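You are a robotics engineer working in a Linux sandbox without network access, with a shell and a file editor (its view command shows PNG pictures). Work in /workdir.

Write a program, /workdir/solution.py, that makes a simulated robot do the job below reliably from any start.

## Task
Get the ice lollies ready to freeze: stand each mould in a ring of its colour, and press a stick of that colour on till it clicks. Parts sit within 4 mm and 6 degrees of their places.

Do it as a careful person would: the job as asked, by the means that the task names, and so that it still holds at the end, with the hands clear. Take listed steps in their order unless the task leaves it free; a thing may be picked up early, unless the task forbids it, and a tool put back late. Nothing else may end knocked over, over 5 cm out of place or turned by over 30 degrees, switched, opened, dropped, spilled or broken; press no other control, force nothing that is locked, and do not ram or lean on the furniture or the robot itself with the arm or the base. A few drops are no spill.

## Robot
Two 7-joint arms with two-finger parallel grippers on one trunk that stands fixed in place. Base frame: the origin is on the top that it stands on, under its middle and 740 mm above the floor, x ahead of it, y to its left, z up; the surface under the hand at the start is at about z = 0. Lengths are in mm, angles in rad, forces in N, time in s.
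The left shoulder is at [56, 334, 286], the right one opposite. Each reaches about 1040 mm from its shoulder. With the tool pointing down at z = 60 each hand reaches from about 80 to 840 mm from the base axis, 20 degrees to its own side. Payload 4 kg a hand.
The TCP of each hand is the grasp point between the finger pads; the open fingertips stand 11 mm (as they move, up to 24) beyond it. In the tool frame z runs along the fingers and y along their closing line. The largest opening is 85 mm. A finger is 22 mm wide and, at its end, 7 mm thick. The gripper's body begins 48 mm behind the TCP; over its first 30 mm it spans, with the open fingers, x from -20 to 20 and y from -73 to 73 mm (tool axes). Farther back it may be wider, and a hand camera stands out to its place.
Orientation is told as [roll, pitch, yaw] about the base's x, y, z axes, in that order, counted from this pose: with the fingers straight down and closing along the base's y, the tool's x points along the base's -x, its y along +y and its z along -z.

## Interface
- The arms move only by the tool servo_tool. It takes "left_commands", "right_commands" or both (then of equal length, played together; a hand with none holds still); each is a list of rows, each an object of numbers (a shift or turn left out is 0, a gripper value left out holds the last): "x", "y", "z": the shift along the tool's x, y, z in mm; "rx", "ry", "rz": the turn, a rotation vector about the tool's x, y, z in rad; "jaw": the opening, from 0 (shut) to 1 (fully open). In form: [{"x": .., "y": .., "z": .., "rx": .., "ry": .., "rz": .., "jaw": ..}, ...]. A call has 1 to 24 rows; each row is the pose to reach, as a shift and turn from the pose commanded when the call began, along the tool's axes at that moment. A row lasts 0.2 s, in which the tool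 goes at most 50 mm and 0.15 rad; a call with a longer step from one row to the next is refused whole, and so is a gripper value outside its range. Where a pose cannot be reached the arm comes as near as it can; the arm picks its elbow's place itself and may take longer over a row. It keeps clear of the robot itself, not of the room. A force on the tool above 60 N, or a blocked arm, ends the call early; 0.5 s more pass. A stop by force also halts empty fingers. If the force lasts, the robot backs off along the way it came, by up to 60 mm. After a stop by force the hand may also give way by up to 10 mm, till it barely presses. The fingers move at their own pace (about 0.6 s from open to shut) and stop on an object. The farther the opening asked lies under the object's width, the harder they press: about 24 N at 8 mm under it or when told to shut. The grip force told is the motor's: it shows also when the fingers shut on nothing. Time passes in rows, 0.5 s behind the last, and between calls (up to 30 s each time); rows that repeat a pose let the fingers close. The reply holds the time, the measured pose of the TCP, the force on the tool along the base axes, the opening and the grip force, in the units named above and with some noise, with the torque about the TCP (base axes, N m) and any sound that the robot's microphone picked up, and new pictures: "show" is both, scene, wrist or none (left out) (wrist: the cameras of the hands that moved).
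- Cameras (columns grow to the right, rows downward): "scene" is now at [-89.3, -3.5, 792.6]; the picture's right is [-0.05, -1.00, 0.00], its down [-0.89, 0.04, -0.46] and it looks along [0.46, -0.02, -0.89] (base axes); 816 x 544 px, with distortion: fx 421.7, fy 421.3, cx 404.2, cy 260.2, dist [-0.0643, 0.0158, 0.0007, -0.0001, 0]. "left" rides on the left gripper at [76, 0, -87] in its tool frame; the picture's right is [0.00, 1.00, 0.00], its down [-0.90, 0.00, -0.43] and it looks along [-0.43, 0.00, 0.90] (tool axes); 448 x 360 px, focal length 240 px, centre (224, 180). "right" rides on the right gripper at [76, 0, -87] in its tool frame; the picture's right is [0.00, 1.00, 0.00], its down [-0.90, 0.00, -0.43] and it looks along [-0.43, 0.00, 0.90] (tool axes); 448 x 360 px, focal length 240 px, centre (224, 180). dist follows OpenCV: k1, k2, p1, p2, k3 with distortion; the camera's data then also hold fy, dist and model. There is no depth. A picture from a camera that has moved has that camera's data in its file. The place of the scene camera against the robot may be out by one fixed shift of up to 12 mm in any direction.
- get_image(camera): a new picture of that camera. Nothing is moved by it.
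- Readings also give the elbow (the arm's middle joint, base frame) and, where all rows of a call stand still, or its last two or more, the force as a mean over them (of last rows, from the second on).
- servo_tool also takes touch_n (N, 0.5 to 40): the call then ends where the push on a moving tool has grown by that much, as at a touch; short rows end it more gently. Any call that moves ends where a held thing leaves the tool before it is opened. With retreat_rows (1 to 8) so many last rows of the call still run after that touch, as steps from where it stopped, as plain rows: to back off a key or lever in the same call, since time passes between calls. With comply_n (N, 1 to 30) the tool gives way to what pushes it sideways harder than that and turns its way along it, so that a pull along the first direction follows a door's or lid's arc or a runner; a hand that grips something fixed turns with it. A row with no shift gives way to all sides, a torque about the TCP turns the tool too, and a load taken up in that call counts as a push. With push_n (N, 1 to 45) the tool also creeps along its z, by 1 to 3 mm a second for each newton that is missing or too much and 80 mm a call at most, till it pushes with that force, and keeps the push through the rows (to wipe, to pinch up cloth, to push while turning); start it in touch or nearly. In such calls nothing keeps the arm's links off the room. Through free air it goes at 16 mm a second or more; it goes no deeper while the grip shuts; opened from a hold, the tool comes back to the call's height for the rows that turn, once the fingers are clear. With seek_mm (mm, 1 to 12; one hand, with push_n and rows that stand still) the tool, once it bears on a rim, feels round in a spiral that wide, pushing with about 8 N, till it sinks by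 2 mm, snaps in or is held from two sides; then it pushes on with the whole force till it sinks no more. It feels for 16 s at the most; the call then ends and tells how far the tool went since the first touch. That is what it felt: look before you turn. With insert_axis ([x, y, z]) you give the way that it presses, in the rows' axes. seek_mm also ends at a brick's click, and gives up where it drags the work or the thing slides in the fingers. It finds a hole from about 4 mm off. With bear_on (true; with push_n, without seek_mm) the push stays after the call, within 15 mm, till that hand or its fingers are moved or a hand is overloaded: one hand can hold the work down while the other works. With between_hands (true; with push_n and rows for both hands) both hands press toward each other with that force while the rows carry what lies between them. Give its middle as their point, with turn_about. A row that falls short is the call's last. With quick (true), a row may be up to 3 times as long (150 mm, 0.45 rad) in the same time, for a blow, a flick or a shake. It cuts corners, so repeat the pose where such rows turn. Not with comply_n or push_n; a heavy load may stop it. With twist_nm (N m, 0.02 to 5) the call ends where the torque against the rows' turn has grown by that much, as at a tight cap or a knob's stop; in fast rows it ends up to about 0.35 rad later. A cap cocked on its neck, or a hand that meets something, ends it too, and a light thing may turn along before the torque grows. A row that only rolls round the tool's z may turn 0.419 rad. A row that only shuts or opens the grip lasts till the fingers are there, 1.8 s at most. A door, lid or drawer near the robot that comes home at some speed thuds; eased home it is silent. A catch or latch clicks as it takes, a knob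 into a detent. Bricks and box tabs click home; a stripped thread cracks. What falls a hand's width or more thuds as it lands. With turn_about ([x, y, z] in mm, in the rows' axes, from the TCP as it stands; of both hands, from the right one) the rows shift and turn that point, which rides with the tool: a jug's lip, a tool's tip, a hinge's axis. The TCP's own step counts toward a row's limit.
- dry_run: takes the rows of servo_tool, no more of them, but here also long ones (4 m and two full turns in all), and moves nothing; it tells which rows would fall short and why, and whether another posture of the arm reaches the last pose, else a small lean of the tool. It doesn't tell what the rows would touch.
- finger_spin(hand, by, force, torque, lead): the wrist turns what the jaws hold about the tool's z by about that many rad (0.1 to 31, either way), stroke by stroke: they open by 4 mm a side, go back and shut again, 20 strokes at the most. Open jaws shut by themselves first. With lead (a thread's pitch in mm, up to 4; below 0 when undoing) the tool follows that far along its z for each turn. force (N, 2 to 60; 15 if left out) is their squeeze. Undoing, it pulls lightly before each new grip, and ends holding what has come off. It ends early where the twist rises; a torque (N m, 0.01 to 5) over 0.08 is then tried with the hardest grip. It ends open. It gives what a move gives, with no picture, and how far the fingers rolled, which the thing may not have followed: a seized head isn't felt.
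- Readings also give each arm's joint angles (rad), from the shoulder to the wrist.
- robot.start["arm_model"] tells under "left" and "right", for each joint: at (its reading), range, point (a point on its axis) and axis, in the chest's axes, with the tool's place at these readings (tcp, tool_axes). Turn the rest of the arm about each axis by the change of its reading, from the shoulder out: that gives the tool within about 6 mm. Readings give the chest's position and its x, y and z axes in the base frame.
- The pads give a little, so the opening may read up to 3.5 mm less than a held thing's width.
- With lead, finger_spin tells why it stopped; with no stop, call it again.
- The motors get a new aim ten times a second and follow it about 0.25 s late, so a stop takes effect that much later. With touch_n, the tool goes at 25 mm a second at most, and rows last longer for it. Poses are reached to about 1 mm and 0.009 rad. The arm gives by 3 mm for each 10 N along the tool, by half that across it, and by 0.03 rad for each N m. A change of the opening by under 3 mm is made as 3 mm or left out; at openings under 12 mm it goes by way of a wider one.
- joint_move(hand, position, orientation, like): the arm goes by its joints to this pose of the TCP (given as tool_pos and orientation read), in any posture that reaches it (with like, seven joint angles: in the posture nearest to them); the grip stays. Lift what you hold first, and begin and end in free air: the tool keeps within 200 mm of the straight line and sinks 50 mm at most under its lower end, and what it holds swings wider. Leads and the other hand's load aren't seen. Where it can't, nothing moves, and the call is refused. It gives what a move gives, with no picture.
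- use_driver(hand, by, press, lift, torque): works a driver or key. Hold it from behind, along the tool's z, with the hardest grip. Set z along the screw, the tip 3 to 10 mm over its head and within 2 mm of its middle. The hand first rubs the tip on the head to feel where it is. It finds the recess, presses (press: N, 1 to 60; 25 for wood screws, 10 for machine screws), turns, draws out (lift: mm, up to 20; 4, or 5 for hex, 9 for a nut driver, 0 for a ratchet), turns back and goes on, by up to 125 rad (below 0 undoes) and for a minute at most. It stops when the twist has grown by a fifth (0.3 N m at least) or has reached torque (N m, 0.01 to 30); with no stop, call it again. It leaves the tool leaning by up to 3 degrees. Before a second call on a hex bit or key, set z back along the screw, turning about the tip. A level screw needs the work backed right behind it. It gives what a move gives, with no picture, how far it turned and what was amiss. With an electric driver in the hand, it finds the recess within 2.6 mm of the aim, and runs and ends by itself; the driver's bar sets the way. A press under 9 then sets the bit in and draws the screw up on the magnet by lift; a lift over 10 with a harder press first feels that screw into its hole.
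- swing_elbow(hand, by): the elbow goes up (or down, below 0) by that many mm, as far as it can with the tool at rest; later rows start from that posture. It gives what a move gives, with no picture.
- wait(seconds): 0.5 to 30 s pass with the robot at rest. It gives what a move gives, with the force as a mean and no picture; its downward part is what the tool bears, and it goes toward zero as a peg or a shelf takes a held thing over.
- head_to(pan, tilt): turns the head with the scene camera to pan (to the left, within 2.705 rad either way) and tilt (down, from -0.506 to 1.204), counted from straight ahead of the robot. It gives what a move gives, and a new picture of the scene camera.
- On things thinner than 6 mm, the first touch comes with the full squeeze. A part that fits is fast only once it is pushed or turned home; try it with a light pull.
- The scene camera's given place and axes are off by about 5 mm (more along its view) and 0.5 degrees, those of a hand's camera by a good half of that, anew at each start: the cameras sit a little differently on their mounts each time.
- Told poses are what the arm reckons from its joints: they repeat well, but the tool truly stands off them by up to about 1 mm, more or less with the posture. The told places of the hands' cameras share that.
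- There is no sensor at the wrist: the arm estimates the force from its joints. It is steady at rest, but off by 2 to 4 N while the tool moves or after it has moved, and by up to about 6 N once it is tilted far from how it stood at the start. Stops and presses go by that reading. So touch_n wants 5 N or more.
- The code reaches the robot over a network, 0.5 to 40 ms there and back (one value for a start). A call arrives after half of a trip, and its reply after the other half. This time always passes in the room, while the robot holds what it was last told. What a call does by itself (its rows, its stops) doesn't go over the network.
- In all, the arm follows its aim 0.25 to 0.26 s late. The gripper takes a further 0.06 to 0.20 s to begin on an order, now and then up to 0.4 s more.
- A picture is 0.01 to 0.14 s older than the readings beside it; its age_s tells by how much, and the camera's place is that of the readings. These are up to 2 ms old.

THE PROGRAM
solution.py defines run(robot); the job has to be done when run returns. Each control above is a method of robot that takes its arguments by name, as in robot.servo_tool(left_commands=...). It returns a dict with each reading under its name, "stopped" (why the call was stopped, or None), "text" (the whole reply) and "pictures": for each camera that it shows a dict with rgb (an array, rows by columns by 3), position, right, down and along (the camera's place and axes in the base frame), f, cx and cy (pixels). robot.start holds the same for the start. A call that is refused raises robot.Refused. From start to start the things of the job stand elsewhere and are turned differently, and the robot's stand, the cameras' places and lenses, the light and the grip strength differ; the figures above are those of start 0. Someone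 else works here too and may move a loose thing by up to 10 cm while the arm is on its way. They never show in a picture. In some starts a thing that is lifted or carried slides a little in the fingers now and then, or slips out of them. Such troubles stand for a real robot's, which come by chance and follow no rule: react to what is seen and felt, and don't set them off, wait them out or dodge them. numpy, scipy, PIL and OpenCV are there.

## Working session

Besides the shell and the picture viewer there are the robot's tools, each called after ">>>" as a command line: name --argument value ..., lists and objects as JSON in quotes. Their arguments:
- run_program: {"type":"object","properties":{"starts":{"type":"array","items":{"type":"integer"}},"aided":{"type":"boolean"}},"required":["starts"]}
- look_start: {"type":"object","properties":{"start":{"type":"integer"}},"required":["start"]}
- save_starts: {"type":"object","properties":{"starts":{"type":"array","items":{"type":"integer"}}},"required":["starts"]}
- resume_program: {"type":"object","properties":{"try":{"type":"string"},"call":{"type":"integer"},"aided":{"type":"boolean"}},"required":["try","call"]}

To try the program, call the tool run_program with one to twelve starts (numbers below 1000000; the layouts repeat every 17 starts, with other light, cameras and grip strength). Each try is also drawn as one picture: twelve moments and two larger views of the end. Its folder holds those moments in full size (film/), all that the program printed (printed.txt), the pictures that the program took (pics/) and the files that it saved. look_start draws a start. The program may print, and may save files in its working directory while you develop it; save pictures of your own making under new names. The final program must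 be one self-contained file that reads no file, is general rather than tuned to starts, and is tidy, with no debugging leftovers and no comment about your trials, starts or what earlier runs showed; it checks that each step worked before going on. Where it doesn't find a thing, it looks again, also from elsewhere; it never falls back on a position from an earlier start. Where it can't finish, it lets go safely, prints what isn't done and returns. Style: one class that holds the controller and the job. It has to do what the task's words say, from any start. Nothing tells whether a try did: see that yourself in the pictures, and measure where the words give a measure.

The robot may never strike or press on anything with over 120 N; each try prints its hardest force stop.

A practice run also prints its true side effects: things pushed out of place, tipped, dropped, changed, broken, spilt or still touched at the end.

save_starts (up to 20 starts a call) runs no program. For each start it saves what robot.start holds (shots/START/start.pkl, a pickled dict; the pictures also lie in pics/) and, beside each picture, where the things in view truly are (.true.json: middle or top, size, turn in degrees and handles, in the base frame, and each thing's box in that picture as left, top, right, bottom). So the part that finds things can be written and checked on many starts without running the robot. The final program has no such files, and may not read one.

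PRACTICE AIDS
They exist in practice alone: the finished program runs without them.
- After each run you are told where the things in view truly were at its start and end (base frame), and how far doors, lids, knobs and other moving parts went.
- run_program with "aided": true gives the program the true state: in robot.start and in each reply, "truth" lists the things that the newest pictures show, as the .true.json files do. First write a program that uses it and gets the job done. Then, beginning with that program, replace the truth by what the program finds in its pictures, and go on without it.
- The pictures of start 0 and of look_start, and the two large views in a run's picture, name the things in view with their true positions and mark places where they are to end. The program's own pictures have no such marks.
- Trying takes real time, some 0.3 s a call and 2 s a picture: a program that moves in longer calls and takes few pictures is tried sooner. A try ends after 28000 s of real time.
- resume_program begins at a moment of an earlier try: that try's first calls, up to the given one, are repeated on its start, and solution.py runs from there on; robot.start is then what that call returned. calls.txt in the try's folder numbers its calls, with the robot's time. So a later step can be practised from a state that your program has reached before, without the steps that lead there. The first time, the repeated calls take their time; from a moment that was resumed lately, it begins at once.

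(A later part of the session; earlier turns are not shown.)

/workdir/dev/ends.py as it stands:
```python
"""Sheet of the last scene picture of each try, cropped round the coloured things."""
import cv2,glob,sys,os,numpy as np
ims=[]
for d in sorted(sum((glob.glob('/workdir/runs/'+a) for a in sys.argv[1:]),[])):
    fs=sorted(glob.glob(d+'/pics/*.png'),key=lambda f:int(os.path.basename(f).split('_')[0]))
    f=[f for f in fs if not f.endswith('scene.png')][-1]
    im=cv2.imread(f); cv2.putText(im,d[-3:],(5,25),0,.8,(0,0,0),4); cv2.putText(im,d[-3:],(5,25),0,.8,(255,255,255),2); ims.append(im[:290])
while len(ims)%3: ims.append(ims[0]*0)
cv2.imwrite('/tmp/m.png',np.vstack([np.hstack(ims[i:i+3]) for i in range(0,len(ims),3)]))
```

>>> run_program --starts '[213,214,215,216,217,218,219,220]'

```text
start 213: the program ran to its end; ended at 709 s after 437 calls; force stops 0; side effects: none; picture: runs/022_start213/film.png
truly, at the start (base frame, mm): lolly stand middle [366.0, -29.0, 25.0], turned -83.0 degrees; green lolly mould middle [89.0, 215.0, 40.0], turned -126.0 degrees; purple lolly mould middle [177.0, 121.0, 40.0], turned 29.0 degrees; orange lolly mould middle [246.0, 287.0, 40.0], turned -133.0 degrees; orange lolly mould middle [400.0, 198.0, 40.0], turned -115.0 degrees; green lolly mould middle [158.0, 388.0, 40.0], turned 2.0 degrees; purple lolly mould middle [444.0, 297.0, 40.0], turned 148.0 degrees; green lolly stick middle [467.0, -250.0, 23.0], turned 119.0 degrees; purple lolly stick middle [195.0, -138.0, 23.0], turned 44.0 degrees; orange lolly stick middle [305.0, -206.0, 56.0], turned -90.0 degrees; orange lolly stick middle [228.0, -264.0, 23.0], turned 138.0 degrees; green lolly stick middle [201.0, -25.0, 23.0], turned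 -58.0 degrees; purple lolly stick middle [161.0, -387.0, 23.0], turned -88.0 degrees; stick holder middle [340.0, -270.0, 30.0], turned -90.0 degrees; leaflet middle [671.0, 21.0, 133.0], turned -100.0 degrees
truly, at the end (base frame, mm): lolly stand middle [366.0, -29.0, 25.0], turned -83.0 degrees; green lolly mould middle [399.0, -24.0, 45.0], turned -124.0 degrees; purple lolly mould middle [408.0, -94.0, 45.0], turned -14.0 degrees; orange lolly mould middle [339.0, -103.0, 45.0], turned -126.0 degrees; orange lolly mould middle [391.0, 45.0, 45.0], turned -130.0 degrees; green lolly mould middle [322.0, 35.0, 45.0], turned 17.0 degrees; purple lolly mould middle [330.0, -34.0, 45.0], turned 103.0 degrees; green lolly stick middle [399.0, -25.0, 74.0], turned 109.0 degrees; purple lolly stick middle [408.0, -94.0, 74.0], turned -154.0 degrees; orange lolly stick middle [339.0, -103.0, 74.0], turned -75.0 degrees; orange lolly stick middle [391.0, 45.0, 74.0], turned -179.0 degrees; green lolly stick middle [322.0, 35.0, 74.0], turned -44.0 degrees; purple lolly stick middle [330.0, -34.0, 74.0], turned 165.0 degrees
deliver: the orange mould is not in the fingers
take: the green mould is not where it was
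take: the green mould is not where it was
take: the green stick is not where it was
deliver: the purple stick is not in the fingers

start 214: the program ran to its end; ended at 756 s after 462 calls; force stops 0; side effects: none; picture: runs/022_start214/film.png
truly, at the start (base frame, mm): lolly stand middle [343.0, -217.0, 25.0], turned 88.0 degrees; green lolly mould middle [369.0, 143.0, 40.0], turned -137.0 degrees; purple lolly mould middle [332.0, 211.0, 40.0], turned 70.0 degrees; orange lolly mould middle [407.0, 225.0, 40.0], turned -96.0 degrees; orange lolly mould middle [278.0, -11.0, 40.0], turned -92.0 degrees; green lolly mould middle [173.0, 115.0, 40.0], turned -76.0 degrees; purple lolly mould middle [463.0, 104.0, 40.0], turned -147.0 degrees; green lolly stick middle [205.0, -568.0, 23.0], turned 139.0 degrees; purple lolly stick middle [375.0, -470.0, 56.0], turned -90.0 degrees; orange lolly stick middle [469.0, -196.0, 23.0], turned 29.0 degrees; orange lolly stick middle [466.0, -520.0, 23.0], turned -168.0 degrees; green lolly stick middle [221.0, -341.0, 23.0], turned -92.0 degrees; purple lolly stick middle [202.0, -128.0, 23.0], turned 169.0 degrees; leaflet middle [641.0, -244.0, 133.0], turned -89.0 degrees; stick holder middle [340.0, -470.0, 30.0], turned -90.0 degrees
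truly, at the end (base frame, mm): lolly stand middle [343.0, -217.0, 25.0], turned 88.0 degrees; green lolly mould middle [308.0, -216.0, 45.0], turned 177.0 degrees; purple lolly mould middle [378.0, -219.0, 45.0], turned 28.0 degrees; orange lolly mould middle [381.0, -149.0, 45.0], turned -143.0 degrees; orange lolly mould middle [306.0, -286.0, 45.0], turned -106.0 degrees; green lolly mould middle [376.0, -289.0, 45.0], turned -151.0 degrees; purple lolly mould middle [312.0, -147.0, 45.0], turned -178.0 degrees; green lolly stick middle [376.0, -289.0, 74.0], turned 53.0 degrees; purple lolly stick middle [378.0, -219.0, 74.0], turned -37.0 degrees; orange lolly stick middle [381.0, -149.0, 74.0], turned 120.0 degrees; orange lolly stick middle [306.0, -286.0, 74.0], turned 133.0 degrees; green lolly stick middle [308.0, -216.0, 74.0], turned 165.0 degrees; purple lolly stick middle [312.0, -147.0, 74.0], turned 165.0 degrees; stick holder middle [340.0, -470.0, 30.0], turned -90.0 degrees
deliver: the orange mould is not in the fingers
deliver: the green stick is not in the fingers

start 215: the program ran to its end; ended at 742 s after 426 calls; force stops 0; side effects: none; picture: runs/022_start215/film.png
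truly, at the start (base frame, mm): lolly stand middle [410.0, -51.0, 25.0], turned -169.0 degrees; green lolly mould middle [289.0, 243.0, 40.0], turned 145.0 degrees; purple lolly mould middle [448.0, 309.0, 40.0], turned 174.0 degrees; orange lolly mould middle [192.0, 237.0, 40.0], turned 134.0 degrees; orange lolly mould middle [403.0, 142.0, 40.0], turned 8.0 degrees; green lolly mould middle [314.0, 420.0, 40.0], turned 162.0 degrees; purple lolly mould middle [361.0, 211.0, 40.0], turned -20.0 degrees; green lolly stick middle [186.0, -186.0, 23.0], turned 82.0 degrees; purple lolly stick middle [379.0, -462.0, 23.0], turned 102.0 degrees; orange lolly stick middle [217.0, 12.0, 23.0], turned -46.0 degrees; orange lolly stick middle [524.0, -361.0, 23.0], turned 170.0 degrees; green lolly stick middle [256.0, -411.0, 23.0], turned 156.0 degrees; purple lolly stick middle [73.0, -183.0, 23.0], turned 17.0 degrees; stick holder middle [340.0, -270.0, 30.0], turned -90.0 degrees; leaflet middle [688.0, 11.0, 133.0], turned -95.0 degrees
truly, at the end (base frame, mm): lolly stand middle [410.0, -50.0, 25.0], turned -169.0 degrees; green lolly mould middle [473.0, -2.0, 45.0], turned 123.0 degrees; purple lolly mould middle [404.0, -16.0, 45.0], turned 125.0 degrees; orange lolly mould middle [485.0, -71.0, 45.0], turned 42.0 degrees; orange lolly mould middle [335.0, -28.0, 45.0], turned -20.0 degrees; green lolly mould middle [418.0, -84.0, 45.0], turned 12.0 degrees; purple lolly mould middle [348.0, -96.0, 45.0], turned -72.0 degrees; green lolly stick middle [418.0, -84.0, 74.0], turned 90.0 degrees; purple lolly stick middle [404.0, -16.0, 74.0], turned 0.0 degrees; orange lolly stick middle [485.0, -71.0, 74.0], turned -82.0 degrees; orange lolly stick middle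 [335.0, -28.0, 74.0], turned 136.0 degrees; green lolly stick middle [473.0, -2.0, 74.0], turned -60.0 degrees; purple lolly stick middle [348.0, -96.0, 74.0], turned -84.0 degrees
take: the orange mould is not in the fingers
deliver: the stick does not go into its mould
deliver: the right hand fell short of its pose
take: the purple stick is not in the fingers

start 216: the program ran to its end; ended at 529 s after 327 calls; force stops 0; side effects: none; picture: runs/022_start216/film.png
truly, at the start (base frame, mm): lolly stand middle [458.0, 39.0, 25.0], turned 105.0 degrees; green lolly mould middle [577.0, 245.0, 40.0], turned -137.0 degrees; purple lolly mould middle [233.0, 183.0, 40.0], turned 81.0 degrees; orange lolly mould middle [405.0, 217.0, 40.0], turned 6.0 degrees; orange lolly mould middle [159.0, 281.0, 40.0], turned -114.0 degrees; green lolly mould middle [281.0, 248.0, 40.0], turned -11.0 degrees; purple lolly mould middle [360.0, 398.0, 40.0], turned -139.0 degrees; green lolly stick middle [461.0, -206.0, 23.0], turned -101.0 degrees; purple lolly stick middle [194.0, -127.0, 23.0], turned 51.0 degrees; orange lolly stick middle [209.0, -313.0, 23.0], turned -80.0 degrees; orange lolly stick middle [215.0, -228.0, 23.0], turned 7.0 degrees; green lolly stick middle [292.0, -16.0, 23.0], turned -2.0 degrees; purple lolly stick middle [494.0, -376.0, 23.0], turned -137.0 degrees; stick holder middle [340.0, -270.0, 30.0], turned -90.0 degrees; leaflet middle [683.0, -76.0, 133.0], turned -94.0 degrees
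truly, at the end (base frame, mm): lolly stand middle [458.0, 39.0, 25.0], turned 105.0 degrees; green lolly mould middle [510.0, -20.0, 45.0], turned -167.0 degrees; purple lolly mould middle [492.0, 50.0, 45.0], turned 67.0 degrees; orange lolly mould middle [473.0, 116.0, 45.0], turned -7.0 degrees; orange lolly mould middle [442.0, -38.0, 45.0], turned -114.0 degrees; green lolly mould middle [424.0, 30.0, 45.0], turned -42.0 degrees; purple lolly mould middle [406.0, 99.0, 45.0], turned 177.0 degrees; green lolly stick middle [424.0, 30.0, 74.0], turned -135.0 degrees; purple lolly stick middle [492.0, 50.0, 74.0], turned -171.0 degrees; orange lolly stick middle [442.0, -38.0, 74.0], turned -148.0 degrees; orange lolly stick middle [473.0, 116.0, 74.0], turned 78.0 degrees; green lolly stick middle [510.0, -20.0, 74.0], turned 59.0 degrees; purple lolly stick middle [406.0, 99.0, 74.0], turned -167.0 degrees
deliver: the left hand fell short of its pose

start 217: the program ran to its end; ended at 542 s after 352 calls; force stops 0; side effects: none; picture: runs/022_start217/film.png
truly, at the start (base frame, mm): lolly stand middle [356.0, 102.0, 25.0], turned 157.0 degrees; green lolly mould middle [449.0, -203.0, 40.0], turned 70.0 degrees; purple lolly mould middle [370.0, -154.0, 40.0], turned -108.0 degrees; orange lolly mould middle [101.0, -131.0, 40.0], turned 18.0 degrees; orange lolly mould middle [173.0, -13.0, 40.0], turned -37.0 degrees; green lolly mould middle [534.0, 64.0, 40.0], turned -121.0 degrees; purple lolly mould middle [83.0, 84.0, 40.0], turned 142.0 degrees; green lolly stick middle [719.0, -261.0, 23.0], turned 178.0 degrees; purple lolly stick middle [711.0, 116.0, 23.0], turned -117.0 degrees; orange lolly stick middle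 [477.0, -66.0, 23.0], turned 163.0 degrees; orange lolly stick middle [817.0, -157.0, 23.0], turned -109.0 degrees; green lolly stick middle [656.0, 25.0, 56.0], turned 0.0 degrees; purple lolly stick middle [587.0, -209.0, 23.0], turned -108.0 degrees; leaflet middle [478.0, 349.0, 133.0], turned 3.0 degrees; stick holder middle [720.0, -10.0, 30.0], turned 0.0 degrees
truly, at the end (base frame, mm): lolly stand middle [356.0, 102.0, 25.0], turned 157.0 degrees; green lolly mould middle [343.0, 69.0, 45.0], turned 99.0 degrees; purple lolly mould middle [277.0, 98.0, 45.0], turned -91.0 degrees; orange lolly mould middle [304.0, 162.0, 45.0], turned 46.0 degrees; orange lolly mould middle [408.0, 43.0, 45.0], turned -83.0 degrees; green lolly mould middle [433.0, 107.0, 45.0], turned -76.0 degrees; purple lolly mould middle [370.0, 135.0, 45.0], turned 81.0 degrees; green lolly stick middle [343.0, 69.0, 74.0], turned 165.0 degrees; purple lolly stick middle [277.0, 98.0, 74.0], turned -104.0 degrees; orange lolly stick middle [408.0, 43.0, 74.0], turned 167.0 degrees; orange lolly stick middle [304.0, 162.0, 74.0], turned -135.0 degrees; green lolly stick middle [433.0, 107.0, 74.0], turned 15.0 degrees; purple lolly stick middle [370.0, 135.0, 74.0], turned -121.0 degrees

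start 218: the program ran to its end; ended at 636 s after 392 calls; force stops 0; side effects: none; picture: runs/022_start218/film.png
truly, at the start (base frame, mm): lolly stand middle [347.0, -28.0, 25.0], turned 90.0 degrees; green lolly mould middle [257.0, 137.0, 40.0], turned -64.0 degrees; purple lolly mould middle [262.0, 239.0, 40.0], turned -103.0 degrees; orange lolly mould middle [531.0, 395.0, 40.0], turned -153.0 degrees; orange lolly mould middle [509.0, 7.0, 40.0], turned -54.0 degrees; green lolly mould middle [423.0, 450.0, 40.0], turned 136.0 degrees; purple lolly mould middle [343.0, 146.0, 40.0], turned -98.0 degrees; green lolly stick middle [493.0, -387.0, 23.0], turned -162.0 degrees; purple lolly stick middle [217.0, -374.0, 23.0], turned 169.0 degrees; orange lolly stick middle [194.0, 15.0, 23.0], turned -38.0 degrees; orange lolly stick middle [488.0, -156.0, 23.0], turned 83.0 degrees; green lolly stick middle [211.0, -176.0, 23.0], turned 84.0 degrees; purple lolly stick middle [370.0, -459.0, 23.0], turned -99.0 degrees; stick holder middle [340.0, -270.0, 30.0], turned -90.0 degrees; leaflet middle [683.0, -60.0, 133.0], turned -90.0 degrees
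truly, at the end (base frame, mm): lolly stand middle [347.0, -28.0, 25.0], turned 90.0 degrees; green lolly mould middle [312.0, -28.0, 45.0], turned -35.0 degrees; purple lolly mould middle [311.0, 42.0, 45.0], turned -149.0 degrees; orange lolly mould middle [383.0, 42.0, 45.0], turned 61.0 degrees; orange lolly mould middle [313.0, -98.0, 45.0], turned -84.0 degrees; green lolly mould middle [383.0, -98.0, 45.0], turned 62.0 degrees; purple lolly mould middle [382.0, -28.0, 45.0], turned -150.0 degrees; green lolly stick middle [383.0, -98.0, 74.0], turned -58.0 degrees; purple lolly stick middle [382.0, -28.0, 74.0], turned 101.0 degrees; orange lolly stick middle [383.0, 42.0, 74.0], turned -61.0 degrees; orange lolly stick middle [313.0, -98.0, 74.0], turned 131.0 degrees; green lolly stick middle [312.0, -28.0, 74.0], turned 131.0 degrees; purple lolly stick middle [311.0, 42.0, 74.0], turned -135.0 degrees
deliver: the orange mould is not in the fingers

start 219: the program ran to its end; ended at 553 s after 347 calls; force stops 0; side effects: none; picture: runs/022_start219/film.png
truly, at the start (base frame, mm): lolly stand middle [426.0, 97.0, 25.0], turned 74.0 degrees; green lolly mould middle [301.0, 300.0, 40.0], turned -78.0 degrees; purple lolly mould middle [556.0, 380.0, 40.0], turned -91.0 degrees; orange lolly mould middle [170.0, 313.0, 40.0], turned -69.0 degrees; orange lolly mould middle [268.0, 213.0, 40.0], turned 139.0 degrees; green lolly mould middle [518.0, 508.0, 40.0], turned 136.0 degrees; purple lolly mould middle [201.0, 91.0, 40.0], turned -28.0 degrees; green lolly stick middle [169.0, -221.0, 23.0], turned -25.0 degrees; purple lolly stick middle [375.0, -170.0, 56.0], turned -90.0 degrees; orange lolly stick middle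 [305.0, -106.0, 56.0], turned -90.0 degrees; orange lolly stick middle [166.0, -118.0, 23.0], turned -4.0 degrees; green lolly stick middle [245.0, -7.0, 23.0], turned 175.0 degrees; purple lolly stick middle [489.0, -216.0, 23.0], turned -27.0 degrees; stick holder middle [340.0, -170.0, 30.0], turned -90.0 degrees; leaflet middle [680.0, 21.0, 133.0], turned -92.0 degrees
truly, at the end (base frame, mm): lolly stand middle [426.0, 97.0, 25.0], turned 74.0 degrees; green lolly mould middle [391.0, 107.0, 45.0], turned -123.0 degrees; purple lolly mould middle [412.0, 174.0, 45.0], turned -121.0 degrees; orange lolly mould middle [373.0, 41.0, 45.0], turned -99.0 degrees; orange lolly mould middle [479.0, 155.0, 45.0], turned 94.0 degrees; green lolly mould middle [439.0, 20.0, 45.0], turned 76.0 degrees; purple lolly mould middle [459.0, 88.0, 45.0], turned -36.0 degrees; green lolly stick middle [439.0, 20.0, 74.0], turned 59.0 degrees; purple lolly stick middle [459.0, 88.0, 74.0], turned -84.0 degrees; orange lolly stick middle [373.0, 41.0, 74.0], turned -75.0 degrees; orange lolly stick middle [479.0, 155.0, 74.0], turned 142.0 degrees; green lolly stick middle [392.0, 108.0, 74.0], turned -75.0 degrees; purple lolly stick middle [412.0, 174.0, 74.0], turned 84.0 degrees
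deliver: the orange stick is not in the fingers

start 220: the program ran to its end; ended at 525 s after 345 calls; force stops 0; side effects: none; picture: runs/022_start220/film.png
truly, at the start (base frame, mm): lolly stand middle [423.0, 37.0, 25.0], turned -100.0 degrees; green lolly mould middle [425.0, 414.0, 40.0], turned 61.0 degrees; purple lolly mould middle [471.0, 247.0, 40.0], turned -67.0 degrees; orange lolly mould middle [402.0, 286.0, 40.0], turned -115.0 degrees; orange lolly mould middle [256.0, 249.0, 40.0], turned -78.0 degrees; green lolly mould middle [400.0, 212.0, 40.0], turned -116.0 degrees; purple lolly mould middle [243.0, 324.0, 40.0], turned 78.0 degrees; green lolly stick middle [172.0, -277.0, 23.0], turned -98.0 degrees; purple lolly stick middle [493.0, -324.0, 23.0], turned 28.0 degrees; orange lolly stick middle [181.0, 49.0, 23.0], turned -162.0 degrees; orange lolly stick middle [228.0, -428.0, 23.0], turned 152.0 degrees; green lolly stick middle [510.0, -193.0, 23.0], turned 25.0 degrees; purple lolly stick middle [250.0, -95.0, 23.0], turned -116.0 degrees; leaflet middle [710.0, 74.0, 133.0], turned -90.0 degrees; stick holder middle [340.0, -270.0, 30.0], turned -90.0 degrees
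truly, at the end (base frame, mm): lolly stand middle [423.0, 37.0, 25.0], turned -100.0 degrees; green lolly mould middle [401.0, 112.0, 45.0], turned 16.0 degrees; purple lolly mould middle [445.0, -37.0, 45.0], turned 76.0 degrees; orange lolly mould middle [469.0, 99.0, 45.0], turned -144.0 degrees; orange lolly mould middle [375.0, -24.0, 45.0], turned -107.0 degrees; green lolly mould middle [458.0, 31.0, 45.0], turned -132.0 degrees; purple lolly mould middle [388.0, 44.0, 45.0], turned 53.0 degrees; green lolly stick middle [458.0, 31.0, 74.0], turned -175.0 degrees; purple lolly stick middle [445.0, -38.0, 74.0], turned -77.0 degrees; orange lolly stick middle [469.0, 99.0, 74.0], turned -150.0 degrees; orange lolly stick middle [376.0, -25.0, 74.0], turned -74.0 degrees; green lolly stick middle [401.0, 112.0, 74.0], turned 77.0 degrees; purple lolly stick middle [388.0, 44.0, 74.0], turned 153.0 degrees
take: the purple mould is not in the fingers
```

```bash
cd /workdir && python3 dev/ends.py '022_*' && for d in runs/022_*; do echo "== $d"; cat $d/printed.txt; done
```

```text
== runs/022_start213
deliver: the orange mould is not in the fingers
take: the green mould is not where it was
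take: the green mould is not where it was
take: the green stick is not where it was
deliver: the purple stick is not in the fingers
== runs/022_start214
deliver: the orange mould is not in the fingers
deliver: the green stick is not in the fingers
== runs/022_start215
take: the orange mould is not in the fingers
deliver: the stick does not go into its mould
deliver: the right hand fell short of its pose
take: the purple stick is not in the fingers
== runs/022_start216
deliver: the left hand fell short of its pose
== runs/022_start217
== runs/022_start218
deliver: the orange mould is not in the fingers
== runs/022_start219
deliver: the orange stick is not in the fingers
== runs/022_start220
take: the purple mould is not in the fingers
```

View /tmp/m.png

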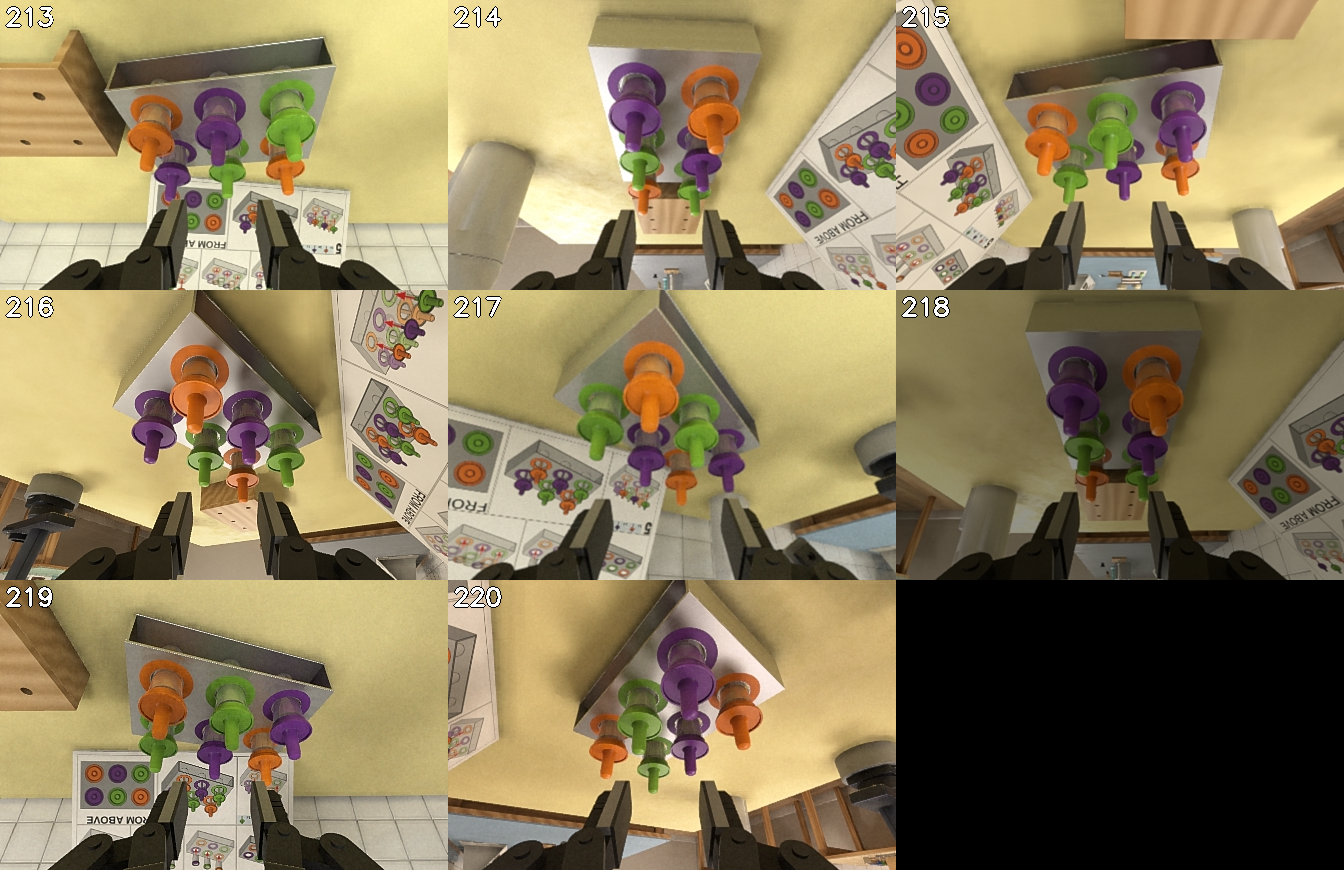

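```bash
cd /workdir && cat runs/021_*/printed.txt runs/022_*/printed.txt | sed -E 's/(green|orange|purple) //; s/(left|right) //' | sort | uniq -c | sort -rn; echo; echo "tries with a part lost from fingers: $(grep -l 'not in the fingers' runs/021_*/printed.txt runs/022_*/printed.txt | wc -l)"; grep -c -i 'not done' runs/021_*/printed.txt runs/022_*/printed.txt | tr '\n' ' '; echo; echo "clicks heard per try:"; for d in runs/021_* runs/022_*; do echo -n "$(basename $d):$(grep -ci click $d/calls.txt) "; done; echo; grep -nE 'open\(|pickle|imread|imwrite|truth|np\.load|np\.save|TODO|DEBUG' solution.py; grep -nE '^(class|def|import|from) ' solution.py; python3 -m py_compile solution.py && echo compiled; rm -rf __pycache__; head -5 runs/022_start213/calls.txt
```

```text
      6 deliver: the stick is not in the fingers
      6 deliver: the mould is not in the fingers
      4 take: the stick is not in the fingers
      3 take: the stick is not where it was
      3 deliver: the hand fell short of its pose
      2 take: the mould is not where it was
      2 take: the mould is not in the fingers
      2 deliver: the mould does not come to stand in its ring
      1 take: the hand's goal has moved
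      1 deliver: the stick does not go into its mould

tries with a part lost from fingers: 12
runs/021_start204/printed.txt:0 runs/021_start205/printed.txt:0 runs/021_start206/printed.txt:0 runs/021_start207/printed.txt:0 runs/021_start208/printed.txt:0 runs/021_start209/printed.txt:0 runs/021_start210/printed.txt:0 runs/021_start211/printed.txt:0 runs/021_start212/printed.txt:0 runs/022_start213/printed.txt:0 runs/022_start214/printed.txt:0 runs/022_start215/printed.txt:0 runs/022_start216/printed.txt:0 runs/022_start217/printed.txt:0 runs/022_start218/printed.txt:0 runs/022_start219/printed.txt:0 runs/022_start220/printed.txt:0 
clicks heard per try:
021_start204:0 021_start205:0 021_start206:0 021_start207:0 021_start208:0 021_start209:0 021_start210:0 021_start211:0 021_start212:0 022_start213:0 022_start214:0 022_start215:0 022_start216:0 022_start217:0 022_start218:0 022_start219:0 022_start220:0 
8:import contextlib
9:import heapq
10:import itertools
11:from types import SimpleNamespace
13:import cv2
14:import numpy as np
15:from scipy.ndimage import map_coordinates
16:from scipy.spatial.transform import Rotation
84:class LollyJob:
1901:def run(robot):
compiled
1 2.7 s joint_move
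2 2.7 s get_image
3 7.0 s joint_move
4 7.0 s get_image
5 11.8 s joint_move
```

```bash
cd /workdir && grep -n -i -E 'click|not done' solution.py; echo; n=$(grep -n -i 'not done' solution.py | tail -1 | cut -d: -f1); sed -n "$((n-45)),\$p" solution.py
```

```text
1:"""Stand six ice-lolly moulds in the rings of their colours and click a stick onto each.
101:        self.clicks = 0
749:        self.things.append(SimpleNamespace(**vars(found), ring=ring, clicked=False, examined=False,
1400:        self.clicks += any(line.startswith("heard") and ("snap" in line or "click" in line)
1724:            thing.clicked = self.insert_stick(placing)
1742:        """Lower a stick into its mould, feeling for the mouth if it bears on the rim; True if it clicks."""
1743:        hand, clicks = placing.hand, self.clicks
1747:            return 0.0 if self.clicks > clicks else self.pose(hand)[0][2] - placing.p[2]
1755:        return self.clicks > clicks or self.push(hand, placing.p, placing.R, (15.0, 28.0))
1758:        """Press down past a pose, harder each time; True as soon as something clicks."""
1759:        clicks = self.clicks
1762:            if self.clicks > clicks:
1778:        stick.clicked = self.push(visit.hand, visit.p, visit.R, (20.0, 30.0, 40.0))
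1780:        if not stick.clicked:
1831:            elif not stick or not stick.clicked:
1832:                jobs.append(f"one {colour} mould has no stick clicked on")
1867:                         and not thing.clicked and self.presses[thing.ring] < 3]
1898:            print("Not done:", job)

                and (self.surplus(kind, thing.colour) <= 0 or thing.quality > 0.8 or thing.examined)]

    def next_pick(self):
        return next(filter(None, (self.choose(self.wanted(kind)) for kind in KINDS)), None)

    def next_shove(self):
        return self.first_reachable(self.cheapest(self.shoves(hand, thing) for hand in HANDS for kind in KINDS
                                                  for thing in self.wanted(kind)))

    def work(self):
        """Do whatever is next until nothing is left to do or to try."""
        searches = 0
        for _ in range(150):
            unpressed = [thing for thing in self.things if thing.kind == "stick" and thing.ring is not None
                         and not thing.clicked and self.presses[thing.ring] < 3]
            look_first = (self.missing() or self.troublesome()) and searches < 4
            if self.load:
                self.attempt(self.deliver)
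            elif self.rings_in_doubt:
                self.attempt(self.inspect)
            elif unpressed:
                self.attempt(self.press, unpressed[0])
            elif not self.undone():
                self.attempt(self.inspect)
                if not self.undone():
                    return
            elif not look_first and (pick := self.next_pick()):
                searches = searches if self.missing() else 0
                self.attempt(self.take, pick)
            elif not look_first and (shove := self.next_shove()):
                self.attempt(self.shove, shove)
            elif searches < (30 if self.missing() else 10):
                searches += 1
                self.attempt(self.search)
                self.rings_in_doubt |= searches % 5 == 0
            else:
                return

    def run(self):
        if self.attempt(self.get_bearings):
            self.work()
        if self.load:
            self.attempt(self.let_go)
        self.park_both()
        for job in self.undone() if self.stand is not None else ["nothing was put into the stand"]:
            print("Not done:", job)


def run(robot):
    LollyJob(robot).run()
```

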